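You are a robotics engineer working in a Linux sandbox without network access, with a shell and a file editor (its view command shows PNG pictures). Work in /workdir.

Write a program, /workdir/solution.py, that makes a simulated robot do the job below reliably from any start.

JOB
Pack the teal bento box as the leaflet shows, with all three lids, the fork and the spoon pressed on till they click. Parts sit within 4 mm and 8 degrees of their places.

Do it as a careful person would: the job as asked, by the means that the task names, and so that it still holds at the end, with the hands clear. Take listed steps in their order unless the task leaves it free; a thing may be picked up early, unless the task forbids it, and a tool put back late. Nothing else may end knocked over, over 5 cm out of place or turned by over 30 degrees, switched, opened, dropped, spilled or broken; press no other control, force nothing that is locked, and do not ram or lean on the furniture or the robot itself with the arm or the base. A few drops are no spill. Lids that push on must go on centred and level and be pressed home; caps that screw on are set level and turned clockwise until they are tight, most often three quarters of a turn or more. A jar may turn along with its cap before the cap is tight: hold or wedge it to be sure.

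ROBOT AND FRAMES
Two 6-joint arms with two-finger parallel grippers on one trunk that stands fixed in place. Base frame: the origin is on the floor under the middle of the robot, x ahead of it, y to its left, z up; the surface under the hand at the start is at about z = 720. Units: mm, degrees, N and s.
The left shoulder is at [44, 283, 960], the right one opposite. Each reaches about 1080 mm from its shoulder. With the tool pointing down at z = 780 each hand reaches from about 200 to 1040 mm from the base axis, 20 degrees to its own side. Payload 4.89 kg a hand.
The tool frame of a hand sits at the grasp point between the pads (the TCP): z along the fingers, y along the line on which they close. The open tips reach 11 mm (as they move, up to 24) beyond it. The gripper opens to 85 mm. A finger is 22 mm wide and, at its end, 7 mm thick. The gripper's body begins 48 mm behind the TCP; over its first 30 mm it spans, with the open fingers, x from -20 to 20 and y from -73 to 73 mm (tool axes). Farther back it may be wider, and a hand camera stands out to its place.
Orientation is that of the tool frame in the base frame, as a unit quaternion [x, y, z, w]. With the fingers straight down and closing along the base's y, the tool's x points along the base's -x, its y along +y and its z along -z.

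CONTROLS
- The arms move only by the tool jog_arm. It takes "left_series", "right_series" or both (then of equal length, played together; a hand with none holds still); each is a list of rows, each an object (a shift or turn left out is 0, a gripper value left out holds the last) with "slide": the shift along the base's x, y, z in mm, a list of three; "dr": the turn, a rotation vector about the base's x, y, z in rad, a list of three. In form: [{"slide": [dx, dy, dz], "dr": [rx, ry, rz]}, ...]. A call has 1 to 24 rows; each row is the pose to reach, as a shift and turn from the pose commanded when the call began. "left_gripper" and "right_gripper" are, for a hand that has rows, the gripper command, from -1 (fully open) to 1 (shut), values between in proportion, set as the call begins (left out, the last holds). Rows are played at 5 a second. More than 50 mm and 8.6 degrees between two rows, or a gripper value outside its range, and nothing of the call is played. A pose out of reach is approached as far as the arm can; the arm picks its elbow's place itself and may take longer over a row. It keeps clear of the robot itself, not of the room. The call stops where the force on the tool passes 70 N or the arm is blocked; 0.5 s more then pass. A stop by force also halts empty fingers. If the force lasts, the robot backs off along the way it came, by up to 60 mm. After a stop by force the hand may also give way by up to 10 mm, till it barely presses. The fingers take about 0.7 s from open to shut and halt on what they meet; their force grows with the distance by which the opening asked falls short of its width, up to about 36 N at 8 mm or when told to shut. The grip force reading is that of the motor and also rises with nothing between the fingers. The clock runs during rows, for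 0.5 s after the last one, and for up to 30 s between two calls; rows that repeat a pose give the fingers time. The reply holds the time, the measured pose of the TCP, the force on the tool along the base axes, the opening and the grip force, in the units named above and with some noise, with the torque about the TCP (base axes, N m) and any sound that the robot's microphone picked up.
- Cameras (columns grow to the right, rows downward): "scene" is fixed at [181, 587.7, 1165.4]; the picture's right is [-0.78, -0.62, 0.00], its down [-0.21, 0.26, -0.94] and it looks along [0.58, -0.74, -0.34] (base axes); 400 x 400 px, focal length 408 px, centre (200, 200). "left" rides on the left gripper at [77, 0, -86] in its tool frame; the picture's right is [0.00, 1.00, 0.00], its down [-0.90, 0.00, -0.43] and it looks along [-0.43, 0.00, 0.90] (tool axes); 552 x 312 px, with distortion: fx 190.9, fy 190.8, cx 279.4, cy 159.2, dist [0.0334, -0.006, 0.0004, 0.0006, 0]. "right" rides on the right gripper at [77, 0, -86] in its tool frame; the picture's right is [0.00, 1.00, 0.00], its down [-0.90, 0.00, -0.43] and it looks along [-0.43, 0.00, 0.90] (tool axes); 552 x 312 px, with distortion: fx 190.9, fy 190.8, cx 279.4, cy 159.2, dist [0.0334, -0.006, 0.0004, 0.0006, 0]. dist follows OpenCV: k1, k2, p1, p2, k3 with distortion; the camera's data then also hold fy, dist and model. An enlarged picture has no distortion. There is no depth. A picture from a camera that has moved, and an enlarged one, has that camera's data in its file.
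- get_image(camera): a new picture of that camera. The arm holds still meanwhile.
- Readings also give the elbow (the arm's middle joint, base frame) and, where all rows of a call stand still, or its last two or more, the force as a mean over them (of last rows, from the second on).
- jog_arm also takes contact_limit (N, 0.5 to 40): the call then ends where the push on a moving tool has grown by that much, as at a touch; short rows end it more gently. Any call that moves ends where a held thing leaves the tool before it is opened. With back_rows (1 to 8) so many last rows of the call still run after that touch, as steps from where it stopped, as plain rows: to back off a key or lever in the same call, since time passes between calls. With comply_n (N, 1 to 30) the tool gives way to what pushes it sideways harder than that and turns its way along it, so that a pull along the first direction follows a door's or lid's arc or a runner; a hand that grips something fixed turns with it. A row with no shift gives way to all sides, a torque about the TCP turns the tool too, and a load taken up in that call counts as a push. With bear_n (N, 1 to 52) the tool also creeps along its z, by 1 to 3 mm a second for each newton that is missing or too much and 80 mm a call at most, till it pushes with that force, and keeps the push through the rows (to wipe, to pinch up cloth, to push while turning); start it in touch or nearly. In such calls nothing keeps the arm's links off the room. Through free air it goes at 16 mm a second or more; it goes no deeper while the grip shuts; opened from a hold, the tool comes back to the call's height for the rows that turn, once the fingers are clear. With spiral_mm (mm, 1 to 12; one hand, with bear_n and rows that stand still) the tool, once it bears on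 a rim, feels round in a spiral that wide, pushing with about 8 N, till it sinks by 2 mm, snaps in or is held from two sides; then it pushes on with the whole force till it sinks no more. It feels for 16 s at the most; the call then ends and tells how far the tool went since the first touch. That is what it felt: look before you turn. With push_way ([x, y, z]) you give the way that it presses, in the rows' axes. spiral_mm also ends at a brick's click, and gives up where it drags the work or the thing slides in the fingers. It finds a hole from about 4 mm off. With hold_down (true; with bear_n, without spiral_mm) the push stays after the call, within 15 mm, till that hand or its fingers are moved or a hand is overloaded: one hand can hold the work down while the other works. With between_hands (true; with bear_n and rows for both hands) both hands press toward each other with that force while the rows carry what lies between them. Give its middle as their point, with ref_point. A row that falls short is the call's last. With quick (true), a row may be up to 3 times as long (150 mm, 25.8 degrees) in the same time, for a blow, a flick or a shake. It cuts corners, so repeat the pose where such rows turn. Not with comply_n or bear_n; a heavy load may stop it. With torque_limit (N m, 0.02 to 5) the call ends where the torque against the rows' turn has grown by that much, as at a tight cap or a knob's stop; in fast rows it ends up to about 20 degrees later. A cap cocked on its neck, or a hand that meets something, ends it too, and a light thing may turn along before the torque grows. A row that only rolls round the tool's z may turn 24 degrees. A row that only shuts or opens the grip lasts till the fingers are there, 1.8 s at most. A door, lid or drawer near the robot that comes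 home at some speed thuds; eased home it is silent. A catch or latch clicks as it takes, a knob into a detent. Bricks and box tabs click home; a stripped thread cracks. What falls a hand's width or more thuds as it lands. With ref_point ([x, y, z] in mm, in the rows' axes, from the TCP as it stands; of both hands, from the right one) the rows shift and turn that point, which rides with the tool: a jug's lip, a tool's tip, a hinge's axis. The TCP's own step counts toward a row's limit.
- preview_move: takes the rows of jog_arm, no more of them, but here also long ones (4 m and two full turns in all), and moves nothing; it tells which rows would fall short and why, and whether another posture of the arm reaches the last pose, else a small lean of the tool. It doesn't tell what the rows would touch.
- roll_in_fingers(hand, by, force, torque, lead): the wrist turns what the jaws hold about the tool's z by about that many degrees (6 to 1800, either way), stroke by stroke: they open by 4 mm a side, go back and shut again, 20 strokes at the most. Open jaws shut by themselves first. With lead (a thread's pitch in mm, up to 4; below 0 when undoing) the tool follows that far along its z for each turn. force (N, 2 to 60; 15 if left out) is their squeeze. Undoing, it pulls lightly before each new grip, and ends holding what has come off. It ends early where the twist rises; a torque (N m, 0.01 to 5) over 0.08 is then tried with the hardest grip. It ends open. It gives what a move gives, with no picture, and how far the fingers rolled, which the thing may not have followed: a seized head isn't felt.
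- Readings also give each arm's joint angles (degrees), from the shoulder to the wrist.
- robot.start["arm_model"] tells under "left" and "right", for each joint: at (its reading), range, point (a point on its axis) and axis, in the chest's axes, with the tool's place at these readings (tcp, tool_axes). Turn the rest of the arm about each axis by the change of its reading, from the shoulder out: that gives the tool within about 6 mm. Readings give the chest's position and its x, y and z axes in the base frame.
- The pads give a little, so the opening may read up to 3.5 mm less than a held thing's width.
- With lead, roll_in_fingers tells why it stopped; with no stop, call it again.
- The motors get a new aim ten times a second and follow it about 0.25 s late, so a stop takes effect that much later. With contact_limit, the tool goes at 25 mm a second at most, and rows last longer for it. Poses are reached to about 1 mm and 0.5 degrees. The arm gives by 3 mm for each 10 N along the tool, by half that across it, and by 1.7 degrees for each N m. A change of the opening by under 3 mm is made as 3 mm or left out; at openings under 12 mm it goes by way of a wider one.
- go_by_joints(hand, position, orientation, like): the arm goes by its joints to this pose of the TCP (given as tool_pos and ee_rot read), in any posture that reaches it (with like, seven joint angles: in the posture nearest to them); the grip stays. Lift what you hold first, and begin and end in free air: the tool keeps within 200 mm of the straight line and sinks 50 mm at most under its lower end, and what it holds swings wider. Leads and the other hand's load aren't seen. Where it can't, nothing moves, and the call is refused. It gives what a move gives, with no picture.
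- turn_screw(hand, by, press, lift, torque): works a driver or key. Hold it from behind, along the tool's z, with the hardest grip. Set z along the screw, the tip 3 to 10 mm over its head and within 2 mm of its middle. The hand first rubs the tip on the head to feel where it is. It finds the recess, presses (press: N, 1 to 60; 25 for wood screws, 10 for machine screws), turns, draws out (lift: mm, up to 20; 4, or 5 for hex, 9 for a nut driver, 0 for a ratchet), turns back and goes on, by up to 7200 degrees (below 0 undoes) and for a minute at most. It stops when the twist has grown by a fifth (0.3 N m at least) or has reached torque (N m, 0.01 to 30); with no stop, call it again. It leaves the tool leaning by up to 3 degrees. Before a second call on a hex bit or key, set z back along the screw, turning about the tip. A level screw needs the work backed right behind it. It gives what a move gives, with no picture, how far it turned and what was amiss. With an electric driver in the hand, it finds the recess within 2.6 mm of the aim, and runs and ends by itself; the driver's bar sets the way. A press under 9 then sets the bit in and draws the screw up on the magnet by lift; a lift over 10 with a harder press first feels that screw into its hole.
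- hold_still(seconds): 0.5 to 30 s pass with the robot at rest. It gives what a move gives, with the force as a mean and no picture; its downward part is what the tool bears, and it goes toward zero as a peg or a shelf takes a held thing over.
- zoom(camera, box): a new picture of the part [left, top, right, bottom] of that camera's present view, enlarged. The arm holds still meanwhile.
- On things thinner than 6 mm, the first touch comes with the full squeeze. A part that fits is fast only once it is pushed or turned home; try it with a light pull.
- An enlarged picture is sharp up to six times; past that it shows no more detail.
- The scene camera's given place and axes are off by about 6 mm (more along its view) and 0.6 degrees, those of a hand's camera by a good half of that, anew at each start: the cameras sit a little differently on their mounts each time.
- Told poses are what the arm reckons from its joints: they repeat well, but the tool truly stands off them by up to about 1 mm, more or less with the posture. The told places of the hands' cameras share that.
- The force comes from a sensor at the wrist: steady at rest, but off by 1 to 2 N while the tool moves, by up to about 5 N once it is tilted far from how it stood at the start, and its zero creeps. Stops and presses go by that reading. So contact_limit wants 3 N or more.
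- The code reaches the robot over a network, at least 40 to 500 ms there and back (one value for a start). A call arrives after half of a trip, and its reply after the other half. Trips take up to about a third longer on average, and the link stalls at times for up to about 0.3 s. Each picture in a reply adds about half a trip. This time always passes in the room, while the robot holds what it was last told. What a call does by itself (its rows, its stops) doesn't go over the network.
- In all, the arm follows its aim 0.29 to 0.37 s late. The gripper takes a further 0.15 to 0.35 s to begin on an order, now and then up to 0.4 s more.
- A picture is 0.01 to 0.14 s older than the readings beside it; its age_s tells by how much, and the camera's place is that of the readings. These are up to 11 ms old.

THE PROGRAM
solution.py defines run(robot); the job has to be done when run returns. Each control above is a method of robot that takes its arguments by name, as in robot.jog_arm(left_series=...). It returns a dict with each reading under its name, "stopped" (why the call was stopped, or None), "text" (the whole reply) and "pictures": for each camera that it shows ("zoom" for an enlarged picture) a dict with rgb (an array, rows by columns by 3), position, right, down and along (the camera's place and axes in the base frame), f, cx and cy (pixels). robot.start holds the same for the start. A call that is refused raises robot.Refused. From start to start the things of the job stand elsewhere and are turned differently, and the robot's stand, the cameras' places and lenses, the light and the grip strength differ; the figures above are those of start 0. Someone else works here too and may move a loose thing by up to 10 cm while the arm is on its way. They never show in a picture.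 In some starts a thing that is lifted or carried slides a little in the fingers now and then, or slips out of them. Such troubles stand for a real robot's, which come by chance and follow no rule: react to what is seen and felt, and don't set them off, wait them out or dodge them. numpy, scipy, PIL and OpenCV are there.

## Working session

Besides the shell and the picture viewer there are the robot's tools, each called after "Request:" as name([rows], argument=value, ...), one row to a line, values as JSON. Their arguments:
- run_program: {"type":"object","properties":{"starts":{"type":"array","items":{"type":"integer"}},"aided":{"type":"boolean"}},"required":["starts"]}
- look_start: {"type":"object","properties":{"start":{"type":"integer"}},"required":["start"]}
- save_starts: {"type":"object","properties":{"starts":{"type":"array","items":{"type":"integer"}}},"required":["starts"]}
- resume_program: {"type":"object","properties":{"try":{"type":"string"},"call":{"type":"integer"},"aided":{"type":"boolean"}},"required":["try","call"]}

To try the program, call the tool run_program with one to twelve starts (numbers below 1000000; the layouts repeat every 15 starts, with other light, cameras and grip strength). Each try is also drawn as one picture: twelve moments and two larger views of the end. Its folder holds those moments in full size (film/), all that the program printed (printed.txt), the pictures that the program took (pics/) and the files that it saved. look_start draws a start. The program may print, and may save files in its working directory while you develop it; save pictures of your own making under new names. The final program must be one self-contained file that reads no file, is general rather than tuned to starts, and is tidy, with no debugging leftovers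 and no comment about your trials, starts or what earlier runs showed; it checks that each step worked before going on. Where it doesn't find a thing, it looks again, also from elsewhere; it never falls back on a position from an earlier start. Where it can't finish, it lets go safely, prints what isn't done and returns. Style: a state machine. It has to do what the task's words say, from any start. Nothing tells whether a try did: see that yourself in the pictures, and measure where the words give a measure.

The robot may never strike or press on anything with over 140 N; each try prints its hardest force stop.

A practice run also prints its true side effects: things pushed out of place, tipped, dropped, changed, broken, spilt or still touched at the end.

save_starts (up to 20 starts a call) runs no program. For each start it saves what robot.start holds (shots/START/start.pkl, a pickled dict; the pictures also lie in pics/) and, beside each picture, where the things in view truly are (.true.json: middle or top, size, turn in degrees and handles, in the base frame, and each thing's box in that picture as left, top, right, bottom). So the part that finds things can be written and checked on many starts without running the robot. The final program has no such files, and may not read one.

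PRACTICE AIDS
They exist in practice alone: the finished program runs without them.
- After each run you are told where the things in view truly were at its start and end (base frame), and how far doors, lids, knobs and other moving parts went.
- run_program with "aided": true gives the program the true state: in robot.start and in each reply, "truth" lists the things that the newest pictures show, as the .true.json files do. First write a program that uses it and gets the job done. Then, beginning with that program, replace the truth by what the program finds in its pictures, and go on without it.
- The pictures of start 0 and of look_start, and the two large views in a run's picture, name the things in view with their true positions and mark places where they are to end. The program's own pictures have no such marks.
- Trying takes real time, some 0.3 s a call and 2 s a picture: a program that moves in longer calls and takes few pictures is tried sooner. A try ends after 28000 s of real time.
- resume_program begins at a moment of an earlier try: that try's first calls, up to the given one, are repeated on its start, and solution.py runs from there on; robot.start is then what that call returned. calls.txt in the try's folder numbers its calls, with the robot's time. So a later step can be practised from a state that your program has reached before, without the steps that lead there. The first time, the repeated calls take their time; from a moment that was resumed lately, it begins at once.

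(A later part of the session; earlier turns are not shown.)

```bash
cd /workdir && cat src/h_task.py | sed -n 1,330p
```

```text
# ---------------------------------------------------------------------------------------------
# The job
# ---------------------------------------------------------------------------------------------

@dataclass(eq=False)
class Step:
    """One part's place, given in the frame of the box or of the part of the `base` step.

    The part meets its seat `entry` mm above its place, and the jaws let go of it `short` mm above
    it. If it is then too high or has yet to click, the shut fingers press on its `spot` with `force`.
    """
    name: str
    kind: Kind
    offset: np.ndarray
    entry: float
    base: "Step" = None
    short: float = 0.0
    spot: tuple = None
    force: float = 15.0
    clicks: bool = False
    thing: Thing = None
    clicked: bool = False
    tries: int = 0
    fumbles: int = 0
    drags: int = 0


def leaflet_steps():
    """The steps in the leaflet's order. The back of the box is +x, and its left is +y."""
    def seated(name, kind, x, y):
        return Step(name, kind, shift(x * SEAT_X, y * SEAT_Y, FLOOR), 5)

    dividers = [Step(name + " divider", DIVIDER, shift(0, y * SLOT_Y, FLOOR), 36, spot=(0, 0, 36))
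                for name, y in (("right", -1), ("left", 1))]
    pots = [seated("pepper pot", PEPPER_POT, 1, -1), seated("tofu pot", TOFU_POT, -1, -1)]
    lids = [Step(one.name + "'s lid", POT_LID, shift(z=22), 6.5, one, 0, (0, 0, 9.5), 35, True) for one in pots]
    cups = [seated("carrot cup", CARROT_CUP, 1, 0), seated("broccoli cup", BROCCOLI_CUP, -1, 0)]
    wraps = [seated("back wrap", WRAP, 1, 1), seated("front wrap", WRAP, -1, 1)]
    picks = [Step(one.name + "'s pick", PICK, shift(z=4.2), 21, one, 8, (0, 0, 35), 5) for one in wraps]
    lid = Step("big lid", BIG_LID, shift(z=42.7) @ turn("z", 90), 5.5, None, 0, (0, 0, 35), 38, True)
    ice = Step("ice pack", ICE_PACK, shift(0, -TRAY_Y, 11), 6, lid)
    cutlery = [Step(kind.name, kind, shift(-1, y, 15), 10, lid, 0, (14, 0, 9.2), 35, True)
               for kind, y in ((FORK, FORK_Y), (SPOON, SPOON_Y))]
    return dividers + pots + lids + cups + wraps + picks + [lid, ice] + cutlery


SEARCH_ORDER = (BIG_LID, ICE_PACK, POT_LID, SPOON, CARROT_CUP, BROCCOLI_CUP, FORK, PEPPER_POT, TOFU_POT, DIVIDER,
                WRAP, PICK)
SURVEY_TARGETS = ((70, 110), (50, 340), (-160, 340), (-160, 110))
SURVEY_EYES = ((0, 0, 390), (-120, 60, 330), (40, -110, 330), (-60, -40, 460))
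# Where a part that does not enter its seat is tried next.
RETRY_SHIFTS = ((0, 0), (0, 0), (0, 1.2), (0, -1.2), (1.3, 0.5), (-1.3, -0.5), (-0.5, 2.2), (0.5, -2.2))
MOST_TRIES, MOST_SETBACKS, MOST_TROUBLES = 24, 9, 60


class Packer:
    """The state machine. Each state is a method that returns the next state, or None at the end.

    choose, plan, sight, grasp, carry, set_down, release, check, judge and press put one part in its place.
    survey, examine, make_room, drag, hand_over, put_aside and recover deal with parts that have gone astray.
    inspect looks over the box before it is shut, at the end and whenever something has been `upset`.
    """

    def __init__(self, robot):
        self.robot = robot
        self.hands = {side: Hand(robot, name) for side, name in ((1, "left"), (-1, "right"))}
        self.hand = self.hands[-1]
        self.steps, self.things = leaflet_steps(), []
        self.blanks = {kind: [] for kind in SEARCH_ORDER}
        self.box = self.step = self.thing = self.move = self.examined = None
        self.surveys = self.troubles = self.setbacks = self.misses = self.presses = 0
        self.inspected = self.upset = False
        self.chance = np.random.default_rng(0)

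    def run(self):
        state = self.seek_box
        while state is not None and self.troubles < MOST_TROUBLES + 5:
            try:
                state = state()
            except (Blocked, self.robot.Refused, ValueError, cv2.error) as trouble:
                print("Trouble:", trouble)
                self.troubles += 1
                state = self.recover
            for hand in self.hands.values():
                if hand.heard_click and self.step:
                    self.step.clicked = True
                hand.heard_click = False
        undone = [step.name for step in self.steps if step.thing is None]
        print("Not done: " + ", ".join(undone) if undone else "The box is packed.")

    # What the states share

    def terrain(self, *without):
        return Terrain(self.hand.board, self.box, [thing for thing in self.things if thing not in without])

    def others_than(self, thing):
        return [other for other in self.things if other is not thing and not other.vague]

    def next_step(self):
        return next((step for step in self.steps if step.thing is None), None)

    def home_of(self, step):
        return (step.base.thing.pose if step.base else self.box) @ step.offset

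    def levels(self):
        """The heights that loose things rest on: the table, the board and the cutlery rests."""
        return [self.hand.board[2, 3] + level for level in (TABLE_Z - BOARD_Z, 0, 8)]

    def over_box(self, thing):
        return bool(np.all(np.abs(apply(inverse(self.box), thing.middle)[:2]) < (85, 120)))

    def wanted(self):
        """The parts to be moved next: those that lie loose in or on the box, else those that the step calls for."""
        loose = [thing for thing in self.things if not thing.packed]
        return [thing for thing in loose if self.over_box(thing)] or [thing for thing in loose if thing.kind is self.step.kind]

    def box_stands_at(self, pose):
        """Takes the box to stand at the pose, and what is packed to have gone along with it."""
        change, self.box = pose @ inverse(self.box), pose
        for thing in self.things:
            if thing.packed:
                thing.pose = change @ thing.pose
        return change

    def follow_box(self, views):
        """Finds out whether the box has been pushed, and returns the change. Once it is shut, its lid tells."""
        lid = next((thing for thing in self.things if thing.packed and thing.kind is BIG_LID), None)
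        if lid is None:
            return self.box_stands_at(measure_box(self.box, views))
        found = fit(BIG_LID.outline, lid.pose, views, (8, 8, 0, 0, 0, 4), 8)
        return self.box_stands_at(found.pose @ inverse(lid.pose) @ self.box if found.match > 0.55 else self.box)

    def errors_of(self, thing, step):
        """How far the thing is beside and above the step's place, and how far it is turned from it."""
        home = self.home_of(step)
        off = apply(inverse(home), thing.middle) - thing.kind.middle
        turned = min(np.linalg.norm(turn_between(pose, thing.pose)) for pose in alike(thing.kind, [home]))
        return math.hypot(*off[:2]), off[2], lean(thing.pose) if thing.kind.turns is ROUND else math.degrees(turned)

    def unpack(self, thing):
        """Counts the thing, and what sits on it, as loose again and in need of a new look."""
        for step in self.steps:
            if step.thing and (step.thing is thing or step.base and step.base.thing is None):
                step.thing.packed, step.thing.vague, step.thing = False, True, None

    def park(self, hand):
        home = shift(430, 450 * hand.side, 1030) @ DOWN
        if distance(hand.pose, home) > 20:
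            hand.travel(home, self.terrain())

    def reckon_for(self, hand):
        """Makes that hand the working one, and tells all poses as its joints would."""
        change, self.hand = hand.board @ inverse(self.hand.board), hand
        self.box = change @ self.box
        for thing in self.things:
            thing.pose = change @ thing.pose
        for move in filter(None, (self.move, self.move and self.move.onward)):
            move.place = change @ move.place

    def use(self, side):
        """Goes on with that side's hand, the other being out of its way."""
        self.park(self.hands[-side])
        self.reckon_for(self.hands[side])

    def look_over(self, tool, points, terrain, opening=None, sides=(1, 0)):
        """Pictures of the points from over the tool pose (0) and from a little to its side (1)."""
        hand, views = self.hand, []
        inward = np.sign(tool[:3, 1] @ (SHOULDER * (1, hand.side, 1) - tool[:3, 3]))
        away = (50 * inward * tool[:3, 1] - 25 * tool[:3, 0]) * (1, 1, 0) + 20 * UP
        for share in sides:
            over = hand.above(shift(*(share * away)) @ tool, terrain, opening or hand.width)
            hand.travel(over if hand.held else hand.drawn_back(over, points), terrain, opening)
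            views.append(hand.look_at(np.vstack([points, apply(hand.pose, hand.load)])))
        return views

    def look_around(self, spot, radius):
        """Pictures from four sides of all within the radius of the spot, by an empty hand."""
        self.use(-self.hand.side if self.hand.held else 1 if spot[1] > -40 else -1)
        terrain, views = self.terrain(), []
        for x, y in ((-1, -1), (-1, 1), (1, 1), (1, -1)):
            self.hand.peer(spot + (165 + radius / 2) * np.array([0.3 * x, 0.3 * y, 1]), spot, terrain)
            views.append(self.hand.look_at(spot + np.vstack([circle(radius, -15), circle(radius, 15)])))
        return views

    def begin(self, thing, move):
        """Takes a planned move in hand."""
        self.thing, self.move, thing.vague = thing, move, False
        self.setbacks = self.misses = self.presses = 0
        self.use(move.side)
        return self.grasp if thing is self.examined else self.sight

    # Getting to know the table

    def seek_box(self):
        for hand in self.hands.values():
            hand.slide(shift(430, 450 * hand.side, 1030) @ DOWN, 40, opening=FULLY_OPEN)
        for x, y in product((640, 520, 740), (-80, 150, -300)):
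            self.hand.slide(self.hand.within_reach(shift(x, y, 1080) @ DOWN, 20), 40)
            box = find_box(self.hand.picture(60, 60, 500, 309))
            if box is not None:
                self.box = self.hands[1].board = self.hands[-1].board = box
                return self.calibrate_cameras
        print("The teal box is not in sight.")
        return None

    def calibrate_cameras(self):
        for side in (-1, 1):
            self.use(side)
            hand, terrain, views = self.hand, self.terrain(), []
            for (x, y, z), roll, opening in (((-90, 0, 290), 0, 85), ((0, 90, 300), -80, 70), ((-60, 30, 420), 0, 55),
                                             ((-40, -60, 290), 80, 40), ((30, 20, 330), 155, 25)):
                hand.peer(self.box[:3, 3] + (x, y * side, z), self.box[:3, 3] + 40 * UP, terrain, roll * side, opening)
                views.append(hand.picture(130, 80, 430, 250))
            mount, found = calibrate(views, self.box)
            if found.match < 0.6:
                raise Blocked("the box's outline does not fit the pictures")
            hand.mount, hand.board, self.box = mount, found.pose, found.pose
        return self.survey

    def survey(self):
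        """Looks over the whole table for the loose parts, each time from other places."""
        views = []
        for side in (self.hand.side, -self.hand.side):
            self.use(side)
            hand, terrain = self.hand, self.terrain()
            for x, y in SURVEY_TARGETS:
                target = apply(hand.board, (x, y * side, 0))
                hand.peer(target + np.multiply(SURVEY_EYES[self.surveys % len(SURVEY_EYES)], (1, side, 1)), target, terrain)
                views.append(hand.picture(135, 78, 425, 242))
        self.follow_box(views)
        known = [thing for thing in self.others_than(None) if thing.packed or still_there(thing, views, self.terrain(thing))]
        table = TableMap(views, self.hand.board, self.box, known)
        needed = [step.kind for step in self.steps]
        for kind in SEARCH_ORDER:
            if table.count(kind) < needed.count(kind):
                table.find(kind, needed.count(kind) - table.count(kind))
        for kind in SEARCH_ORDER:
            if table.count(kind) < needed.count(kind) and not table.guess(kind, self.blanks[kind]):
                self.blanks[kind].clear()
        for thing in table.things if self.surveys else ():
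            same = [old for old in self.things if old.kind is thing.kind and np.linalg.norm(old.middle - thing.middle) < 7]
            thing.pose, thing.vague = (same[0].pose, same[0].vague) if same else (thing.pose, True)
        self.things, self.surveys = table.things, self.surveys + 1
        return self.choose

    def examine(self):
        """Finds out how a part lies that has been moved or has fallen."""
        thing = self.thing
        views = self.look_around(thing.middle, thing.kind.radius + 35)
        others = self.others_than(thing)
        views = [without_lookalikes(view, thing.kind, others) for view in views]
        homes = [self.home_of(self.step)] if thing.kind is self.step.kind else []
        hints = [home for home in homes if np.linalg.norm(apply(home, thing.kind.middle) - thing.middle) < 25]
        found = search_pose(thing.kind, thing.middle, views, Terrain(self.hand.board, self.box, others), self.levels(), hints)
        if found is None:
            self.blanks[thing.kind].append(thing.middle)
            self.things.remove(thing)
            return self.survey
        thing.pose, thing.vague, self.examined, self.presses = found.pose, False, thing, 0
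        return self.judge

    def inspect(self):
        """Makes sure that the box and what has been packed are still in their places."""
        views = self.look_around(self.box[:3, 3] + 35 * UP, 135)
        self.follow_box(views)
        for step in self.steps:
            if step.thing and not still_there(step.thing, views, self.terrain(step.thing)):
                self.unpack(step.thing)
        self.inspected, self.upset = True, False
        return self.judge if self.step and self.step is self.next_step() and self.thing is self.examined else self.choose

    def realign(self):
        """Has the free hand see whether a part that did not enter its seat has pushed the box."""
        views = self.look_around(self.box[:3, 3] + 35 * UP, 135)
        self.move.place = self.follow_box(views) @ self.move.place
        self.use(self.move.side)
        return self.carry

    # Packing one part

    def choose(self):
        """Takes the next step in hand, and sees to it that all is known that it needs."""
        step = self.step = self.next_step()
        if step is None:
            return self.finish if self.inspected else self.inspect
        if step.tries >= MOST_TRIES or self.troubles >= MOST_TROUBLES:
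            return self.finish
        wanted = self.wanted()
        self.thing = max(wanted, key=lambda thing: (thing.vague, thing.kind is step.kind), default=None)
        if wanted and not self.thing.vague and (self.upset or (step.kind is BIG_LID and not self.inspected)):
            return self.inspect
        step.tries += 1
        return self.survey if not wanted else self.examine if self.thing.vague else self.plan

    def plan(self):
        """Picks the part, the hand and the grasp. A part that cannot go to its place is first brought into the open."""
        step, wanted = self.step, self.wanted()
        place = self.home_of(step) @ shift(z=step.short)
        moves = {thing: plan_move(thing.kind, thing.pose, place, self.terrain(thing))
                 for thing in wanted if thing.kind is step.kind}
        if not any(moves.values()):
            moves = {thing: plan_aside(thing.kind, thing.pose, self.terrain(thing)) for thing in wanted
                     if self.over_box(thing) or room_around(thing.kind, thing.pose, self.terrain(thing)).min() < 20}
        self.move = cheapest(moves.values())
        if self.move:
            self.thing = next(thing for thing in moves if moves[thing] is self.move)
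        return self.begin(self.thing, self.move) if self.move and self.move.room > 1.5 and not step.fumbles else self.make_room

    def sight(self):
        """Measures the part from close by."""
        thing, move = self.thing, self.move
        views = self.look_over(thing.pose @ move.grasp, apply(thing.pose, 1.2 * thing.kind.shell), self.terrain(),
                               jaw_opening(move.width + 36))
        terrain = self.terrain(thing)
        found = measure(thing.kind, thing.pose, views, terrain, self.levels())
        if not believable(thing.kind, found, views, terrain):
            self.things.remove(thing)
            return self.survey
        before, thing.pose = thing.pose @ move.grasp, found.pose
        cost, room = rate_poses(move.side, np.array([before, thing.pose @ move.grasp]), move.width + TAKING_GAP, terrain)
        move.room, self.examined = room[1], thing
        return self.grasp if cost[1] < cost[0] + 6 else self.choose

    def grasp(self):
        hand, thing, move = self.hand, self.thing, self.move
        tool, opening = thing.pose @ move.grasp, jaw_opening(move.width + TAKING_GAP + move.room)
        self.examined, self.inspected, self.step.clicked = None, False, False
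        hand.travel(hand.above(tool, self.terrain(), opening), self.terrain(), opening)
```

```bash
cd /workdir && cat src/h_task.py | sed -n 330,600p; cat dev/t13.py
```

```text
        hand.travel(hand.above(tool, self.terrain(), opening), self.terrain(), opening)
        if hand.feel_to(tool) > 3 or not hand.take(thing, move):
            self.step.fumbles += 1
            raise Blocked("the fingers did not get hold of the " + thing.kind.name)
        if self.over_box(thing):
            hand.rise(70)
        return self.carry

    def carry(self):
        """Brings the part over its place, and measures both it and what it goes onto."""
        hand, thing, move, held = self.hand, self.thing, self.move, self.hand.held
        terrain = self.terrain(thing)
        for side in (0, 1):
            view, = self.look_over(move.place @ inverse(held.pose), apply(move.place, 1.3 * thing.kind.shell), terrain, sides=(side,))
            found = measure_held(thing.kind, held.pose, move.width, view, self.others_than(thing))
            if found.match > (0.5 if side else 0.7):
                held.pose = found.pose
                break
        if found.match < 0.3 and not hand.grips(thing.kind, move.width):
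            raise Blocked("the " + thing.kind.name + " is no longer in the hand")
        if move.onward:
            return self.hand_over
        base = self.step.base and self.step.base.thing
        if base and base.kind is not BIG_LID and not move.staged:
            for solid in thing.kind.solids:
                view.hide(apply(view.tool @ held.pose, solid), 2.0)
            found = fit(base.kind.outline, base.pose, [view], (1, 1, 0, 0, 0, 0.3), 2.4, self.terrain(thing, base))
            if found.match > 0.6 and found.shown > 0.2:
                move.place, base.pose = found.pose @ inverse(base.pose) @ move.place, found.pose
        as_held = [replace(move, cost=0, grasp=inverse(held.pose))]
        setting = plan_setting(as_held, [move.place], terrain) or plan_setting(as_held, alike(thing.kind, [move.place]), terrain)
        slip = move.grasp @ held.pose
        if setting is None and (np.linalg.norm(apply(slip, thing.kind.middle) - thing.kind.middle) > 6 or lean(slip) > 8):
            self.setbacks += 3
            raise Blocked("the " + thing.kind.name + " has slid too far in the fingers")
        self.move = setting or move
        return self.set_down

    def set_down(self):
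        """Lowers the part into its seat."""
        hand, step, kind, staged = self.hand, self.step, self.thing.kind, self.move.staged
        terrain = self.terrain(self.thing)
        tool = shift(*RETRY_SHIFTS[self.misses % len(RETRY_SHIFTS)]) @ self.move.place @ inverse(hand.held.pose)
        hand.travel(hand.above(tool, terrain, hand.width), terrain)
        if kind is DIVIDER and not staged:
            tool = self.thread_in(tool)
        elif hand.feel_to(shift(z=3 if staged else 3 + step.entry - step.short) @ tool) > (8 if staged else 3):
            raise Blocked("the " + kind.name + " met something on its way down")
        gently = staged or kind.give or kind is PICK
        high = hand.push_down(tool, 5 if gently else 8, not gently)
        if high > 0.75 * (step.entry - step.short) and not (staged or hand.heard_click):
            self.misses += 1
            raise Blocked("the " + kind.name + " did not enter its seat")
        return self.release

    def thread_in(self, tool):
        """A divider is nearly as long as the box is wide: it passes the rim askew and is then turned square."""
        hand, held, free, length = self.hand, self.hand.held.pose, self.hand.force, self.move.place[:3, 0]
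        square = shift(z=RIM - FLOOR - 4) @ tool
        askew = max((square @ held @ turn("z", about) @ inverse(held) for about in (22, -22)),
                    key=lambda pose: min(spare_reach(hand.side, pose), ROLL_LIMIT - abs(roll_of(hand.side, pose))))
        hand.slide(shift(z=9) @ askew)
        if hand.feel_to(askew) > 3:
            raise Blocked("the divider met something on its way down")
        hand.play(rows_between(askew, square, 9) + [square])
        push = (hand.force - free) @ length
        return shift(*(0.7 * np.sign(push) * (abs(push) > 1.5) * length)) @ shift(*(hand.pose - square)[:2, 3]) @ tool

    def release(self):
        hand, thing = self.hand, self.thing
        thing.pose = hand.pose @ hand.held.pose
        room = rate_poses(hand.side, hand.pose[None], self.move.width + LEAVING_GAP, self.terrain(thing))[1][0]
        hand.let_go(jaw_opening(self.move.width + LEAVING_GAP + max(room, 0)))
        hand.rise(HOVER)
        return self.check

    def check(self):
        """Measures the part where it was let go."""
        hand, thing = self.hand, self.thing
        views = self.look_over(shift(z=-HOVER) @ hand.pose, apply(thing.pose, 1.2 * thing.kind.shell), self.terrain(),
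                               jaw_opening(thing.kind.rests[0].holds[0].width + 36), (0, 1))
        levels = self.levels() if self.move and self.move.staged else [self.home_of(self.step)[2, 3]]
        found = measure(thing.kind, thing.pose, views, self.terrain(thing), levels)
        if not believable(thing.kind, found, views, self.terrain(thing)):
            thing.vague = True
            return self.examine
        thing.pose, self.examined = found.pose, thing
        return self.judge

    def judge(self):
        """Decides from the part's measured pose whether it is home, is to be pressed or is to be taken up again."""
        thing, step = self.thing, self.step
        if thing.kind is not step.kind:
            return self.choose
        aside, high, turned = self.errors_of(thing, step)
        if thing.kind is BIG_LID and step.clicked and abs(high) < 3.5 and turned < 45 and lean(thing.pose) < 3:
            x, y, _ = thing.pose[:3, 3]
            self.box_stands_at(shift(x, y, self.box[2, 3]) @ turn("z", heading(thing.pose @ inverse(step.offset))))
            aside = turned = 0
        if step.clicks and step.clicked:
            home = aside < 8 and abs(high) < 6 and turned < 10
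        else:
            home = math.hypot(aside, high) < 3.2 and high < 2.5 and turned < 5
            home &= not step.clicks or (self.presses == 2 and step.tries > 4)
        if home:
            step.thing, thing.packed = thing, True
            self.upset |= aside > 1.5 and not (step.base or self.inspected)
        elif step.spot and self.presses < 2 and aside < 3 and -4 < high < step.entry + 2 and turned < 10:
            return self.press
        elif self.over_box(thing):
            self.upset = not self.inspected
        return self.choose

    def press(self):
        """Presses the part home with the shut fingers."""
        thing, step = self.thing, self.step
        depth = max(self.errors_of(thing, step)[1], 0)
        for side in (self.hand.side, -self.hand.side):
            self.use(side)
            cost, tool = plan_press(apply(thing.pose, [step.spot]) - depth * UP, side, self.terrain(thing))
            if cost < np.inf:
                hand, self.presses, self.inspected = self.hand, self.presses + 1, False
                self.move = self.examined = None
                hand.travel(hand.above(shift(z=depth) @ tool, self.terrain(), 0), self.terrain(), 0)
                hand.feel_to(shift(z=depth + 3) @ tool)
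                thing.pose = shift(z=np.clip(hand.push_down(tool, step.force), 0, depth) - depth) @ thing.pose
                hand.rise(HOVER)
                return self.check
        return self.choose

    # Putting things right

    def hand_over(self):
        """The other hand takes the part over, coming in along its own fingers."""
        giver, taker, thing, move = self.hand, self.hands[-self.hand.side], self.thing, self.move
        terrain, opening = self.terrain(thing), jaw_opening(move.onward.width + PASSING_GAP)
        giver.travel(move.place @ inverse(giver.held.pose), terrain)
        thing.pose = giver.pose @ giver.held.pose
        self.reckon_for(taker)
        try:
            tool = thing.pose @ move.onward.grasp
            taker.travel(tool @ shift(z=-100), terrain, opening)
            taker.slide(tool @ shift(z=-30))
            taken = taker.feel_to(tool) < 3 and taker.take(thing, move.onward)
        finally:
            if taker.held:
                self.move, idle, opening = move.onward, giver, jaw_opening(move.width + PASSING_GAP)
            else:
                self.reckon_for(giver)
                idle = taker
            idle.let_go(opening)
            idle.slide(idle.pose @ shift(z=-100))
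            self.park(idle)
        if not taken:
            raise Blocked("the other hand did not get hold of the " + thing.kind.name)
        return self.carry

    def make_room(self):
        """Frees a part that is hard to get at, by dragging it or by moving the neighbours that are in the way."""
        thing, step, terrain = self.thing, self.step, self.terrain(self.thing)
        easier = min(taking_cost(thing.kind, thing.pose, terrain) - 3, 20)
        drag = plan_drag(thing.kind, thing.pose, terrain, self.chance)
        if drag and drag.cost < easier and step.drags < 2 + step.fumbles:
            self.move = drag
            return self.drag
        for other in self.in_the_way(easier):
            move = plan_aside(other.kind, other.pose, self.terrain(other))
            if move:
                self.unpack(other)
                return self.begin(other, move)
        if self.move and not (drag and step.fumbles > 2 + 2 * step.drags):
            return self.begin(thing, self.move)
        self.move, thing.vague = drag, drag is None
        return self.drag if drag else self.survey

    def in_the_way(self, easier):
        """The neighbours that can be moved and without which it costs less than `easier` to take the part."""
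        def cost_without(others):
            return taking_cost(thing.kind, thing.pose, self.terrain(thing, *others))

        thing = self.thing
        fast = [step.base.thing for step in self.steps if step.base and step.thing]
        fast += [step.thing for step in self.steps if step.clicks or step.kind is DIVIDER]
        gaps = {other: cdist(apply(thing.pose, thing.kind.skin), apply(other.pose, other.kind.skin)).min()
                for other in self.others_than(thing) if other not in fast}
        near = sorted((other for other in gaps if gaps[other] < 60), key=gaps.get)
        for other in near[::-1]:
            rest = [one for one in near if one is not other]
            near = rest if cost_without(rest) < easier else near
        return near if cost_without(near) < easier else []

    def drag(self):
        """Bears on the part with the shut fingers and slides it along."""
        self.use(self.move.side)
        hand, thing, terrain = self.hand, self.thing, self.terrain()
        tool, way = thing.pose @ self.move.grasp, (self.move.place - thing.pose)[:3, 3]
        self.step.drags += 1
        self.examined, self.inspected, self.upset = None, False, self.upset or self.over_box(thing)
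        hand.travel(hand.above(tool, terrain, 0), terrain, 0)
        hand.feel_to(shift(z=4) @ tool)
        hand.push_down(shift(z=-2) @ tool, 3.5)
        start = shift(z=-1.2 if thing.kind.give else -2.5) @ hand.pose
        hand.play([start] + rows_between(start, shift(*way) @ start, 12), contact_limit=18)
        thing.pose, thing.vague = shift(*(hand.pose - start)[:2, 3]) @ thing.pose, True
        hand.rise(HOVER)
        return self.examine

    def put_aside(self):
        """Brings the held part to a free spot, so that it can be taken anew."""
        hand, kind, terrain = self.hand, self.thing.kind, self.terrain(self.thing)
        as_held = [replace(self.move, cost=0, grasp=inverse(hand.held.pose), staged=True, onward=None)]
        for pose in [rest.pose for rest in kind.rests] + [hand.pose @ hand.held.pose]:
            spots = staging_places(kind, pose, terrain)
            move = spots and plan_setting(as_held, alike(kind, spots), terrain)
            if move:
                self.move = move
                return self.carry
        hand.feel_to(shift(z=-120) @ hand.pose)
        return self.release

    def still_held(self):
        """Whether the hand has its part. A soft one is pinched too lightly to be felt for sure, so it is looked for."""
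        hand, held = self.hand, self.hand.held
        if held is None or hand.grips(held.kind, self.move.width):
            return held is not None
        if not held.kind.give:
            return False
        view = hand.look_at(apply(hand.pose, hand.load))
        return measure_held(held.kind, held.pose, self.move.width, view, self.others_than(self.thing)).match > 0.55

    def recover(self):
        """Draws the hand back. What it still holds is tried again; else the table is surveyed anew."""
        if not all(hand.mount.any() for hand in self.hands.values()):
            return self.seek_box if self.troubles < 8 else None
        self.upset = True
        if self.hands[-self.hand.side].held:
            self.hand.rise(HOVER)
            self.use(-self.hand.side)
        hand = self.hand
        hand.play([hand.pose] * 2)
        self.setbacks += 1
        if hand.held and self.setbacks > MOST_SETBACKS + 4:
            hand.feel_to(shift(z=-120) @ hand.pose)
            return self.release
        hand.rise(HOVER / 2 if hand.held else HOVER)
        if self.still_held():
            hopeful = self.misses < len(RETRY_SHIFTS) and self.setbacks < MOST_SETBACKS and self.troubles < MOST_TROUBLES
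            return self.put_aside if not hopeful else self.realign if self.misses and not self.move.staged else self.carry
        if hand.held:
            hand.let_go(jaw_opening(self.move.width + TAKING_GAP + 4))
        if self.thing in self.things and not self.thing.packed:
            self.things.remove(self.thing)
        return self.survey if self.troubles < MOST_TROUBLES else self.finish

    def finish(self):
        for hand in self.hands.values():
            self.park(hand)
        return None


def run(robot):
    Packer(robot).run()
import sys,time; sys.path.insert(0,'/workdir/dev')
from t11 import *
class R: start={'pictures':{n:dict(rgb=np.zeros((312,552,3))) for n in('left','right')},**{n+k:v for n in('left','right') for k,v in dict(_ee_rot=[0,1,0,0],_tool_pos=[0,0,0],_grip_width=85,_contact_force=[0,0,0],_grasp_force=0).items()}}
def packer(st):
    P=Packer(R); P.box=st['box']
    for h in P.hands.values(): h.board=st['board']
    P.things=[Thing(globals()[k],p,v,q) for k,p,v,q in st['things']]; P.use=lambda side:None
    for s in P.steps:
        if s.base is None or s.base.thing:
            s.thing=next((t for t in P.things if t.packed and t.kind is s.kind and distance(t.pose,P.home_of(s))<40),None)
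    P.step=P.next_step(); return P
def go(P,tag,n=5):
    out=[]; t0=time.time()
    for _ in range(n):
        nxt=P.choose()
        if nxt==P.plan: nxt=nxt()
        if nxt==P.make_room: nxt=nxt()
        m=P.move; th=P.thing
        if nxt==P.drag: out.append('drag %s c%.0f t%.0f'%((m.place-th.pose)[:2,3].round(),m.cost,lean(th.pose@m.grasp@DOWN))); th.pose=m.place; P.step.drags+=1
        elif nxt in(P.sight,P.grasp):
            out.append('%s%s c%.0f w%.0f r%.1f t%.0f/%.0f%s'%(th.kind.name[:6],' PASS' if m.onward else ' staged(%.0f)'%lean(m.place)*m.staged,m.cost,m.width,m.room,lean(th.pose@m.grasp@DOWN),lean(m.place@m.grasp@DOWN),''))
            if not m.staged: out.append('OK'); break
            th.pose=levelled(th.kind,m.place,P.levels())
        else: out.append(nxt.__name__); break
    print(tag,'%.0fs'%(time.time()-t0),' | '.join(out),flush=True)
if __name__=='__main__':
  for a in sys.argv[1:]:
    run,i=a.split(':'); run=run if '_' in run else '025_start'+run; s,kind,others,raw,T=case(run,int(i))
    st=[x for x in pk(run,'states') if x['call']<=s['call']][-1]; P=packer(dict(st,board=s['board'],box=s['box']))
    views=[without_lookalikes(v,kind,others) for v in raw]
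    r=search_pose(kind,s['spot'],views,Terrain(s['board'],s['box'],others),s['levels'],s['hints'])
    P.things=[t for t in P.things if not t.vague and (t.kind is not kind or np.linalg.norm(t.middle-T['centre'])>15)]+[Thing(kind,r.pose)]; P.inspected=True
    go(P,'%s %s e%.1f lean %.0f/%.0f m%.2f'%(a,kind.name,np.linalg.norm(P.things[-1].middle-T['centre']),lean(r.pose),T['tilt'],r.match))
```

```bash
cd /workdir && dev/build.sh dev/x_drop.py && cat dev/x_drop.py && cat src/g_find.py | sed -n 150,365p
```

```text
2287 solution.py
# ---- injected drops (development only) ----
import os as _os
_rng=np.random.default_rng(int(_os.getcwd().split('start')[-1]) if 'start' in _os.getcwd() else 0)
_P_DROP=0.4
_plan={s.name:(_rng.uniform(0.15,1.0) if _rng.random()<_P_DROP else None) for s in leaflet_steps()}
_carry=Packer.carry; _play=Hand.play
def _dcarry(self):
    if _plan.get(self.step.name) and self.thing.kind is self.step.kind and not self.move.staged: _S['drop']=_plan.pop(self.step.name)
    return _carry(self)
_dcarry.__name__='carry'; Packer.carry=_dcarry
def _dplay(self,poses,opening=None,**o):
    f=_S.pop('drop',None)
    if f is None or not self.held: return _play(self,poses,opening,**o)
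    k=max(1,min(int(round(f*len(poses))),len(poses)-1)); w=self.width
    _play(self,poses[:k]); z=apply(self.pose@self.held.pose,self.held.kind.middle)
    _p('  INJECT',self.held.kind.name,'f %.2f'%f,z,'box',apply(inverse(_S['packer'].box),z))
    _play(self,(poses[k:k+3]+[poses[-1]]*0)+[poses[min(k+2,len(poses)-1)]]*2,jaw_opening(w+12))
    return 'injected: the held thing left the tool'
Hand.play=_dplay
def _stop(self,name):
    return self.troubles>=25 or (self.step is not None and self.step.tries>=10) or self.robot.n>1300
_S['stop']=_stop
        ticks = np.arange(0, 2 * kind.radius + 180, 1.5)
        cells = block(ticks + self.corner[0], ticks + self.corner[1], (0,))
        self.heights = terrain.height(cells).reshape(len(ticks), -1).astype(np.float32)
        self.sights = [sight for sight in (self.sight(view, spot) for view in views) if sight]

    def ground(self, points):
        cells = np.clip(np.round((points[..., :2] - self.corner) / 1.5).astype(int), 0, len(self.heights) - 1)
        return self.heights[cells[..., 0], cells[..., 1]]

    def sight(self, view, spot):
        """What a view tells: the thing's blob, the distance from it, and down to what height each pixel sees."""
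        scale = view.focal / view.depth(spot)
        blob = ((view.mask(*self.kind.outline.colours) > 0.5) & (view.clear > 0)).astype(np.uint8)
        blob = cv2.morphologyEx(blob, cv2.MORPH_OPEN, np.ones((3, 3)))
        _, labels, stats, middles = cv2.connectedComponentsWithStats(cv2.morphologyEx(blob, cv2.MORPH_CLOSE, np.ones((5, 5))))
        areas = stats[:, cv2.CC_STAT_AREA] / scale ** 2
        areas *= np.linalg.norm(middles - view.project(spot), axis=1) / scale < self.kind.radius + 30
        areas[0] = 0
        if areas.max() < 25:
            return None
        blob = (areas > 0.2 * areas.max())[labels]
        outside = cv2.distanceTransform((~blob & (view.clear > 0)).astype(np.uint8), cv2.DIST_L2, 3) / scale
        pixels = np.argwhere(np.ones_like(blob[::3, ::3]))[:, ::-1] * 3
        floor = np.full(len(pixels), TABLE_Z - 20, np.float32)
        for z in np.arange(self.heights.min(), min(self.heights.max(), BOARD_Z + 90), 1.5):
            floor[self.ground(view.on_level(pixels, z)) >= z - 0.1] = z
        floor = cv2.resize(floor.reshape(blob[::3, ::3].shape), None, fx=3, fy=3, interpolation=cv2.INTER_NEAREST)
        inside = np.argwhere(blob)[:, ::-1]
        return view, scale, outside, floor, (inside @ self.WAYS.T).max(axis=0), inside.mean(axis=0)

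    def middle(self):
        """The point nearest to the rays through the middles of the blobs."""
        matrix, target = 1e-4 * np.eye(3), np.zeros(3)
        for view, *_, pixel in self.sights:
            point = view.on_level(pixel, BOARD_Z + 20)[0]
            off_ray = np.eye(3) - 0.98 * np.outer(*[unit(point - view.eye)] * 2)
            matrix, target = matrix + off_ray, target + (off_ray + 1e-4 * np.eye(3) / len(self.sights)) @ point
        return np.linalg.solve(matrix, target)

    def misfit(self, poses):
        """Roughly in mm: how far the thing sticks out of the blobs, falls short of them, sinks in or floats."""
        points = self.kind.skin @ np.swapaxes(poses[:, :3, :3], 1, 2) + poses[:, None, :3, 3]
        heights = points[..., 2] - self.ground(points)
        total = np.zeros(len(poses))
        for view, scale, outside, floor, reach, _ in self.sights:
            pixels = view.project(points)
            seen = points[..., 2] > view.sample(floor, pixels) - 4
            total += 3 * np.mean(np.where(seen, np.minimum(view.sample(outside, pixels), 12), 0.2), axis=1)
            total += np.mean(np.clip((reach - (pixels @ self.WAYS.T).max(axis=1)) / scale, 0, 12), axis=1)
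        sunk, floating = np.clip(-heights - 4, 0, 6).mean(axis=1), np.clip(heights.min(axis=1) - 2, 0, 15)
        return total / len(self.sights) + 2 * sunk + 0.15 * floating

    def best_poses(self, count):
        """Lets a crowd of poses creep toward a better fit; returns the best that differ from each other."""
        def strewn(poses, mm, degrees):
            turns = Rotation.from_rotvec(random.normal(0, math.radians(degrees), (len(poses), 3))).as_matrix()
            moved = poses.copy()
            moved[:, :3, :3] = turns @ poses[:, :3, :3]
            moved[:, :3, 3] += (poses - moved)[:, :3, :3] @ self.kind.middle + random.normal(0, mm, (len(poses), 3))
            return moved

        random = np.random.default_rng(0)
        crowd = strewn(np.repeat(shift(*(self.middle() - self.kind.middle))[None], 4000, axis=0), 3, 360)
        crowd = crowd[np.argsort(self.misfit(crowd))[:60]]
        for size in np.geomspace(7, 0.4, 16):
            brood = np.stack([crowd] + [strewn(crowd, size, min(2.2 * size, 70 * size / self.kind.radius)) for _ in range(24)])
            misfits = self.misfit(brood.reshape(-1, 4, 4)).reshape(brood.shape[:2])
            crowd = brood[misfits.argmin(axis=0), np.arange(len(crowd))]
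        best = []
        for pose in crowd[np.argsort(misfits.min(axis=0))]:
            gaps = [cdist(apply(pose, self.kind.skin), apply(other, self.kind.skin)).min(axis=1).mean() for other in best]
            if len(best) < count and min(gaps, default=np.inf) > 0.14 * self.kind.radius:
                best.append(pose)
        return best


def wrong_way_up(pose, views):
    """Whether the views belie a pot lid's pose: its top is plain, while its underside has a rim."""
    upright = pose[2, 2] > 0
    rings = apply(pose, [circle(radius, 9.5 * upright) for radius in (21.5, 22.5, 23.5, 24.5, 25.3)])
    values = np.hstack([view.sample(view.hsv[..., 2], view.project(rings)) for view in views])
    return upright == (np.median(np.ptp(values, axis=0) / (values.max(axis=0) + 0.01)) > 0.12)


def search_pose(kind, spot, views, terrain, levels, hints=()):
    """The fit of a thing that lies at one of the hinted poses, or else anyhow near the spot; or None."""
    likeness = Likeness(kind, spot, views, terrain)
    if not likeness.sights:
        return None
    hinted = [measure(kind, hint, views, terrain, [hint[2, 3]], 4.0) for hint in hints]
    hinted = [one for one in hinted if one.match > 0.4 and colour_share(kind, one.pose, views, terrain) > 0.8]
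    starts = [kind.turned(pose, about) for pose in likeness.best_poses(4) for about in (UPRIGHT, OVERTURNED)
              if not kind.reversible or (pose @ about)[2, 2] >= 0]
    fits = [measure(kind, start, views, terrain, levels, 4.0) for start in starts]
    misfits = likeness.misfit(np.array([one.pose for one in fits]))
    scores = [one.match for one in hinted] + [one.match - misfit / 8 + 0.02 * one.pose[2, 2] for one, misfit in zip(fits, misfits)]
    scores -= 0.3 * np.array([kind is POT_LID and wrong_way_up(one.pose, views) for one in hinted + fits])
    return (hinted + fits)[np.argmax(scores)] if max(scores) > 0.15 else None


CELL = 2.0


def footprint(bodies, shape, origin):
    """The cells that the bodies cover, seen from above, in a map that begins at `origin`."""
    cells = np.zeros(shape, np.uint8)
    for body in bodies:
        corners = np.round(16 * (body[:, :2] - origin)[:, ::-1] / CELL).astype(np.int32)
        cv2.fillConvexPoly(cells, cv2.convexHull(corners), 1, shift=4)
    return cells


def widened(cells, margin):
    return cv2.dilate(cells, np.ones((2 * margin + 1,) * 2, np.uint8))


@cache
def stencils(kind):
    """The poses in which a thing is laid out about the origin, each with a filter that answers to it."""
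    half = math.ceil(kind.radius / CELL) + 5
    found = []
    for about in range(0, 360, 15) if kind is PICK else range(0, min(360 // len(kind.turns), 180), 6):
        pose = turn("z", about) @ kind.rests[0].pose
        inside = footprint([apply(pose, body) for body in kind.outline.bodies], (2 * half + 1,) * 2, -half * CELL)
        ring = widened(inside, 4) - inside
        found.append((pose, (inside / inside.sum() - 0.6 * ring / ring.sum()).astype(np.float32)))
    return found


class TableMap:
    """The table seen from above, put together from several views."""

    def __init__(self, views, board, box, things):
        self.views, self.board, self.things = views, board, list(things)
        self.terrain = Terrain(board, box, things)
        xs, ys = np.arange(-280, 260, CELL), np.arange(-480, 480, CELL)
        cells = block(xs, ys, (0,)).reshape(len(xs), len(ys), 3)
        self.origin = cells[0, 0, :2].copy()
        self.leaflet = (cells[..., 0] > 185) & (np.abs(cells[..., 1]) < 250)
        self.ground = apply(board, cells)
        heights = self.terrain.height(self.ground).astype(np.float32)
        self.ground[..., 2] = cv2.medianBlur(cv2.morphologyEx(heights, cv2.MORPH_OPEN, np.ones((8, 8))), 3)

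    def count(self, kind):
        return sum(thing.kind is kind for thing in self.things)

    def cells_of(self, bodies):
        return footprint([apply(inverse(self.board), body) for body in bodies], self.leaflet.shape, self.origin)

    def colour(self, views, colours, height):
        """How much of the colours lies at that height over each cell, known things and the leaflet aside."""
        total, weight = 0.0, 0.01
        for view in views:
            pixels = view.project(self.ground + height * UP)
            clear = view.sample(view.clear, pixels)
            total, weight = total + clear * view.sample(view.mask(*colours), pixels), weight + clear
        colour = total / weight * ~self.leaflet
        for thing in self.things:
            cells = self.cells_of(thing.bodies())
            if np.sum(colour * cells) > 0.2 * cells.sum():
                colour *= 1 - widened(cells, 2)
        return colour

    def likely_poses(self, kind, count):
        poses, filters = zip(*stencils(kind))
        colour = self.colour(self.views, kind.colours, apply(poses[0], kind.outline.bodies[0])[:, 2].mean())
        scores = np.array([cv2.filter2D(colour, -1, one, borderType=cv2.BORDER_CONSTANT) for one in filters])
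        best, found = scores.max(axis=0), []
        while len(found) < count and best.max() > 0.15:
            cell = np.unravel_index(np.argmax(best), best.shape)
            rest = poses[np.argmax(scores[:, cell[0], cell[1]])]
            found.append(pose_of(self.ground[cell], self.board[:3, :3]) @ rest)
            best[widened(self.cells_of([apply(found[-1], kind.points)]), 6) > 0] = 0
        return found

    def confirm(self, kind, pose):
        """The best fit of a thing at the pose, either way round; None unless outline and colour agree."""
        views = [view for view in self.views
                 if view.sample(view.clear, view.project(apply(pose, kind.filling))).mean() > 0.3]
        if not views:
            return None
        middle = shift(*apply(pose, kind.middle))
        lopsided = len(kind.turns) == 1 or kind is PICK
        starts = [middle @ turn("z", about) @ inverse(middle) @ pose for about in (0, 180)[:1 + lopsided]]
        best = max((fit(kind.outline, start, views, (8, 8, 5, 6, 6, 8), 8, self.terrain) for start in starts),
                   key=lambda one: one.match)
        return best if best.match > 0.45 and colour_share(kind, best.pose, views, self.terrain) > 0.65 else None

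    def find(self, kind, count):
        """Adds up to `count` things of the kind, lying as they are laid out, to the known things."""
        fits = [self.confirm(kind, pose) for pose in self.likely_poses(kind, count + 2)]
        for one in sorted(filter(None, fits), key=lambda one: -one.match):
            thing = Thing(kind, one.pose)
            if count and all(np.linalg.norm(thing.middle - other.middle) > 12 for other in self.things):
                self.things.append(thing)
                count -= 1

    def guess(self, kind, blanks):
        """Adds a vague thing where most of the kind's colour is left, away from the spots that proved blank.

        Tells whether there is such a place.
        """
        views, guesses = [without_lookalikes(view, kind, self.things) for view in self.views], []
        for height in (3, 15, 30):
            colour = self.colour(views, kind.outline.colours, height)
            colour = cv2.GaussianBlur(colour, (0, 0), min(kind.radius / 3, 12) / CELL)
            for blank in blanks:
                colour *= np.linalg.norm(self.ground - blank, axis=2) > 35
            cell = np.unravel_index(np.argmax(colour), colour.shape)
            guesses.append((colour[cell], self.ground[cell] + height * UP))
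        share, spot = max(guesses, key=lambda guess: guess[0])
        if share > 0.04:
            self.things.append(Thing(kind, shift(*(spot - kind.middle)), vague=True))
        return share > 0.04
```

```bash
cd /workdir && cat src/f_hand.py && cat dev/t11.py | head -30
```

```text
# ---------------------------------------------------------------------------------------------
# A hand with its camera
# ---------------------------------------------------------------------------------------------

class Blocked(Exception):
    """A move did not end where it should."""


class Hand:
    """One arm: its readings, its moves and its pictures.

    `held` is the part between its fingers, with its pose in the tool frame. `board` is the board's
    frame as this arm's joints tell it.
    """

    def __init__(self, robot, name):
        self.robot, self.name = robot, name
        self.side = 1 if name == "left" else -1
        self.lens = robot.start["pictures"][name]
        self.view_size = np.array(np.shape(self.lens["rgb"])[1::-1])
        self.mount, self.white, self.board, self.held = np.zeros(7), None, None, None
        self.heard_click = False
        self.read(robot.start)

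    def read(self, reply):
        rotation = Rotation.from_quat(reply[self.name + "_ee_rot"]).as_matrix()
        self.pose = pose_of(reply[self.name + "_tool_pos"], rotation)
        self.width = float(np.clip(reply[self.name + "_grip_width"], 0, FULLY_OPEN + 1))
        self.force = np.array(reply[self.name + "_contact_force"])
        self.squeeze = reply[self.name + "_grasp_force"]

    def listen(self, reply):
        self.heard_click |= any(word in sound for sound in re.findall("heard:.*", reply["text"]) for word in ("snap", "click"))

    @property
    def load(self):
        """Points around what the hand carries, in the tool frame."""
        return apply(self.held.pose, self.held.kind.shell) if self.held else np.zeros((0, 3))

    def play(self, poses, opening=None, **options):
        """Moves through the poses; returns why the move was stopped, or None."""
        if opening is not None:
            options[self.name + "_gripper"] = float(np.clip(1 - 2 * opening / FULLY_OPEN, -1, 1))
        poses = [row for start, end in zip([self.pose] + poses, poses) for row in rows_between(start, end, math.ceil(
            max(distance(start, end) / 48, np.linalg.norm(turn_between(start, end)) / 0.146, 1)))]
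        for first in range(0, len(poses), 24):
            rows = [{"slide": (pose[:3, 3] - self.pose[:3, 3]).tolist(), "dr": turn_between(self.pose, pose).tolist()}
                    for pose in poses[first:first + 24]]
            reply = self.robot.jog_arm(**{self.name + "_series": rows}, **options)
            self.read(reply)
            self.listen(reply)
            if reply["stopped"]:
                return reply["stopped"]
        return None

    def grip(self, opening):
        if self.play([self.pose] * 4, opening):
            self.play([self.pose] * 4, opening)

    def grips(self, kind, width):
        """Whether the jaws bear on a thing of that kind and width."""
        return self.squeeze > 0.5 and max(width - kind.give - 7.5, 1.2) < self.width < width + 3

    def take(self, thing, move):
        """Shuts the jaws on the thing, and tells whether they have it. A soft one is pinched as lightly as will do."""
        kind = thing.kind
        for tighter in (0, 1.2, 2.4) if kind.give else (10,):
            self.grip(move.width - kind.give - tighter)
            if self.grips(kind, move.width):
                self.held = Thing(kind, inverse(self.pose) @ thing.pose)
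                self.held.pose[1, 3] = inverse(move.grasp)[1, 3]
                return True
            self.grip(jaw_opening(move.width + TAKING_GAP))
        return False

    def let_go(self, opening):
        self.held = None
        self.grip(opening)

    def slide(self, goal, step=25.0, **options):
        """Moves in a straight line and settles there."""
        return self.play(straight_path(self.side, self.pose, goal, step) + [goal], **options)

    def within_reach(self, pose, spare=4.0):
        """The pose, drawn level toward the shoulder as far as it takes to reach it."""
        inward = shift(*(2 * unit((SHOULDER * (1, self.side, 1) - pose[:3, 3]) * (1, 1, 0))))
        for _ in range(200):
            if spare_reach(self.side, pose) >= spare:
                break
            pose = inward @ pose
        return pose

    def path_through(self, corners, step=40.0):
        return [row for start, end in zip(corners, corners[1:]) for row in straight_path(self.side, start, end, step)]

    def level_for(self, corners, terrain, opening):
        """The height of the TCP at which the hand and its load clear all along the way, seen or not."""
        rows = np.array(corners[:1] + self.path_through(corners, 20.0))
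        rows[:, 2, 3] = 0
        carried = np.insert(np.vstack([apply(row, self.load) for row in rows]), 3, 0, axis=1)
        balls = np.vstack([robot_balls(self.side, rows, opening).reshape(-1, 4), carried])
        return max(terrain.lift_for(balls, 12.0), BOARD_Z + 36 - np.min(balls[:, 2] - balls[:, 3])) + 12.0

    def above(self, pose, terrain, opening):
        """The pose, raised clear of all around it."""
        level = self.level_for([pose], terrain, opening)
        return self.within_reach(shift(z=max(level - pose[2, 3], 25)) @ pose)

    def travel(self, goal, terrain, opening=None):
        """Goes up, across and down to the goal."""
        routes = []
        for back in (0, 70, 140):
            detour = [shift(x=-back) @ self.pose, shift(x=-back) @ goal] if back else []
            corners = [self.pose] + detour + [goal]
            level = self.level_for(corners, terrain, max(self.width, opening or 0))
            routes.append((max(level, self.pose[2, 3], goal[2, 3]) + back / 10, level, corners))
        _, level, corners = min(routes, key=lambda route: route[0])
        high = [self.within_reach(shift(z=max(level - corner[2, 3], 0)) @ corner) for corner in corners]
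        rows = []
        for leg in ([self.pose, high[0]], high, [high[-1], goal]):
            if distance(leg[0], leg[-1]) > 2 or leg is high:
                rows += [self.within_reach(row, 1.0) for row in self.path_through(leg) + [leg[-1]]]
        stopped = self.play(rows + [goal], opening)
        if stopped or distance(self.pose, goal) > 5:
            raise Blocked(stopped or "the hand fell short of its goal")

    def feel_to(self, goal):
        """Goes to the goal, unless it touches something; returns how far short of the goal it ended."""
        self.play(straight_path(self.side, self.pose, goal, 5.0) + [goal], contact_limit=6)
        return distance(self.pose, goal)

    def push_down(self, goal, force, firm=True):
        """Pushes slowly to the goal, if firm on against it, with that force; returns how far above it it ended."""
        beyond = shift(z=(-0.6 * force - 3) * firm) @ goal
        step = max(0.8, distance(self.pose, beyond) / 22.5)
        self.play(straight_path(self.side, self.pose, beyond, step)[:24], contact_limit=force)
        return self.pose[2, 3] - goal[2, 3]

    def rise(self, height):
        stopped = self.slide(self.within_reach(shift(z=height) @ self.pose), 20.0)
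        if stopped:
            raise Blocked(stopped)

    def peer(self, eye, target, terrain, roll=None, opening=FULLY_OPEN):
        """Brings the camera to look at the target from the eye, or from as near it as the arm gets."""
        roll = roll_of(self.side, self.pose) if roll is None else roll
        inward = 20 * unit((SHOULDER * (1, self.side, 1) - eye) * (1, 1, 0))
        options = []
        for steps in range(16):
            place = eye + steps * inward
            camera = frame_along(place, target - place + (1e-3, 0, 0))
            poses = np.array([camera @ turn("z", about) @ inverse(CAMERA) for about in range(0, 360, 10)])
            rolls, tilts = roll_of(self.side, poses), tilt_of(poses)
            able = (spare_reach(self.side, poses) > 25) & (np.abs(rolls) < ROLL_LIMIT) & (tilts < 60)
            able &= terrain.room(robot_balls(self.side, poses, FULLY_OPEN) - (0, 0, 20, 0)).min(axis=1) >= AMPLE_ROOM
            costs = steps + np.abs(rolls - roll) / 30 + (tilts / 45) ** 2
            options += list(zip(costs[able], poses[able]))
        if not options:
            raise Blocked("there is no way to look at that spot")
        self.travel(min(options, key=lambda option: option[0])[1], terrain, opening)

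    def picture(self, left, top, right, bottom):
        """An enlarged picture of that part of the camera's view, with the fingers marked as hiding it."""
        reply = self.robot.zoom(camera=self.name, box=[int(left), int(top), int(right), int(bottom)])
        picture = reply["pictures"]["zoom"]
        self.listen(reply)
        if self.white is None:
            self.white = white_of(picture["rgb"])
        view = View(picture, self.pose[:3, 3], self.mount, self.white)
        view.width, self.pose = self.width, view.tool
        for body in finger_bodies(self.width):
            view.hide(apply(view.tool, body), 1.5)
        return view

    def pixels_of(self, points, pose):
        """Where the points lie in the camera's whole view when the tool is at the pose."""
        local = apply(inverse(pose @ CAMERA @ nudged(np.eye(4), self.mount)), points)
        return local[:, :2] / np.maximum(local[:, 2:], 30) * self.lens["f"] + (self.lens["cx"], self.lens["cy"])

    def drawn_back(self, pose, points):
        """The pose, raised and shifted toward the camera's side until the view takes in all the points."""
        for _ in range(6):
            pixels = self.pixels_of(points, pose)
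            if np.all((pixels > 0) & (pixels < self.view_size)):
                break
            pose = self.within_reach(shift(*(8 * pose[:2, 0]), 10) @ pose)
        return pose

    def look_at(self, points):
        """A picture that shows the points as large as it can."""
        pixels = self.pixels_of(points, self.pose)
        low, high = np.clip([pixels.min(axis=0), pixels.max(axis=0)], 0, self.view_size)
        half = np.clip(np.max((high - low + 8) / self.view_size), 0.2, 0.8) * self.view_size / 2
        middle = np.clip((low + high) / 2, half, self.view_size - half)
        return self.picture(*(middle - half), *(middle + half))
import sys,time; sys.path.insert(0,'/workdir/dev')
from lib import *
NAMES=dict(DIVIDER='divider',PEPPER_POT='pepper',TOFU_POT='tofu',POT_LID='pot lid',CARROT_CUP='carrot',BROCCOLI_CUP='broccoli',WRAP='wrap',PICK='pick',BIG_LID='bento lid',ICE_PACK='ice',FORK='fork',SPOON='spoon')
def case(run,i,V=None):
    s=pk(run,'searches')[i]; V=V or shots(run); kind=globals()[s['kind']]
    others=[Thing(globals()[k],p) for k,p in s['others']]; raw=[V[n] for n in s['views']]
    T=[t for v in raw for t in (v.truth or []) if NAMES[s['kind']] in t['name'] and 'centre' in t]
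    T=min(T,key=lambda t:np.linalg.norm(np.array(t['centre'])-s['spot']),default=None)
    return s,kind,others,raw,T
def cases(pat):
    for d in sorted(glob.glob('/workdir/runs/'+pat)):
        run=d.split('/')[-1]; V=shots(run); seen=[]
        for i in range(len(pk(run,'searches'))):
            s,kind,others,raw,T=case(run,i,V)
            if T is None or any(k==s['kind'] and np.linalg.norm(np.array(T['centre'])-c)<3 for k,c in seen): continue
            seen.append((s['kind'],np.array(T['centre']))); yield run,i,s,kind,others,raw,T
if __name__=='__main__':
    n=0
    for pat in sys.argv[1:]:
      for run,i,s,kind,others,raw,T in cases(pat):
        views=[without_lookalikes(v,kind,others) for v in raw]; t=time.time(); n+=1
        r=search_pose(kind,s['spot'],views,Terrain(s['board'],s['box'],others),s['levels'],s['hints'])
        if r is None: print(run,i,s['kind'],'NONE',T['centre'],T['tilt']); continue
        e=np.linalg.norm(apply(r.pose,kind.middle)-T['centre']); dl=abs(lean(r.pose)-T['tilt'])
        if kind.reversible: dl=min(dl,abs(180-lean(r.pose)-T['tilt']))
        if e>3.5 or dl>8 or r.match<0.45: print(run,i,s['kind'],'err %.1f lean %.0f true %.0f m %.2f'%(e,lean(r.pose),T['tilt'],r.match),T['centre'])
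    print(n,'cases')
```

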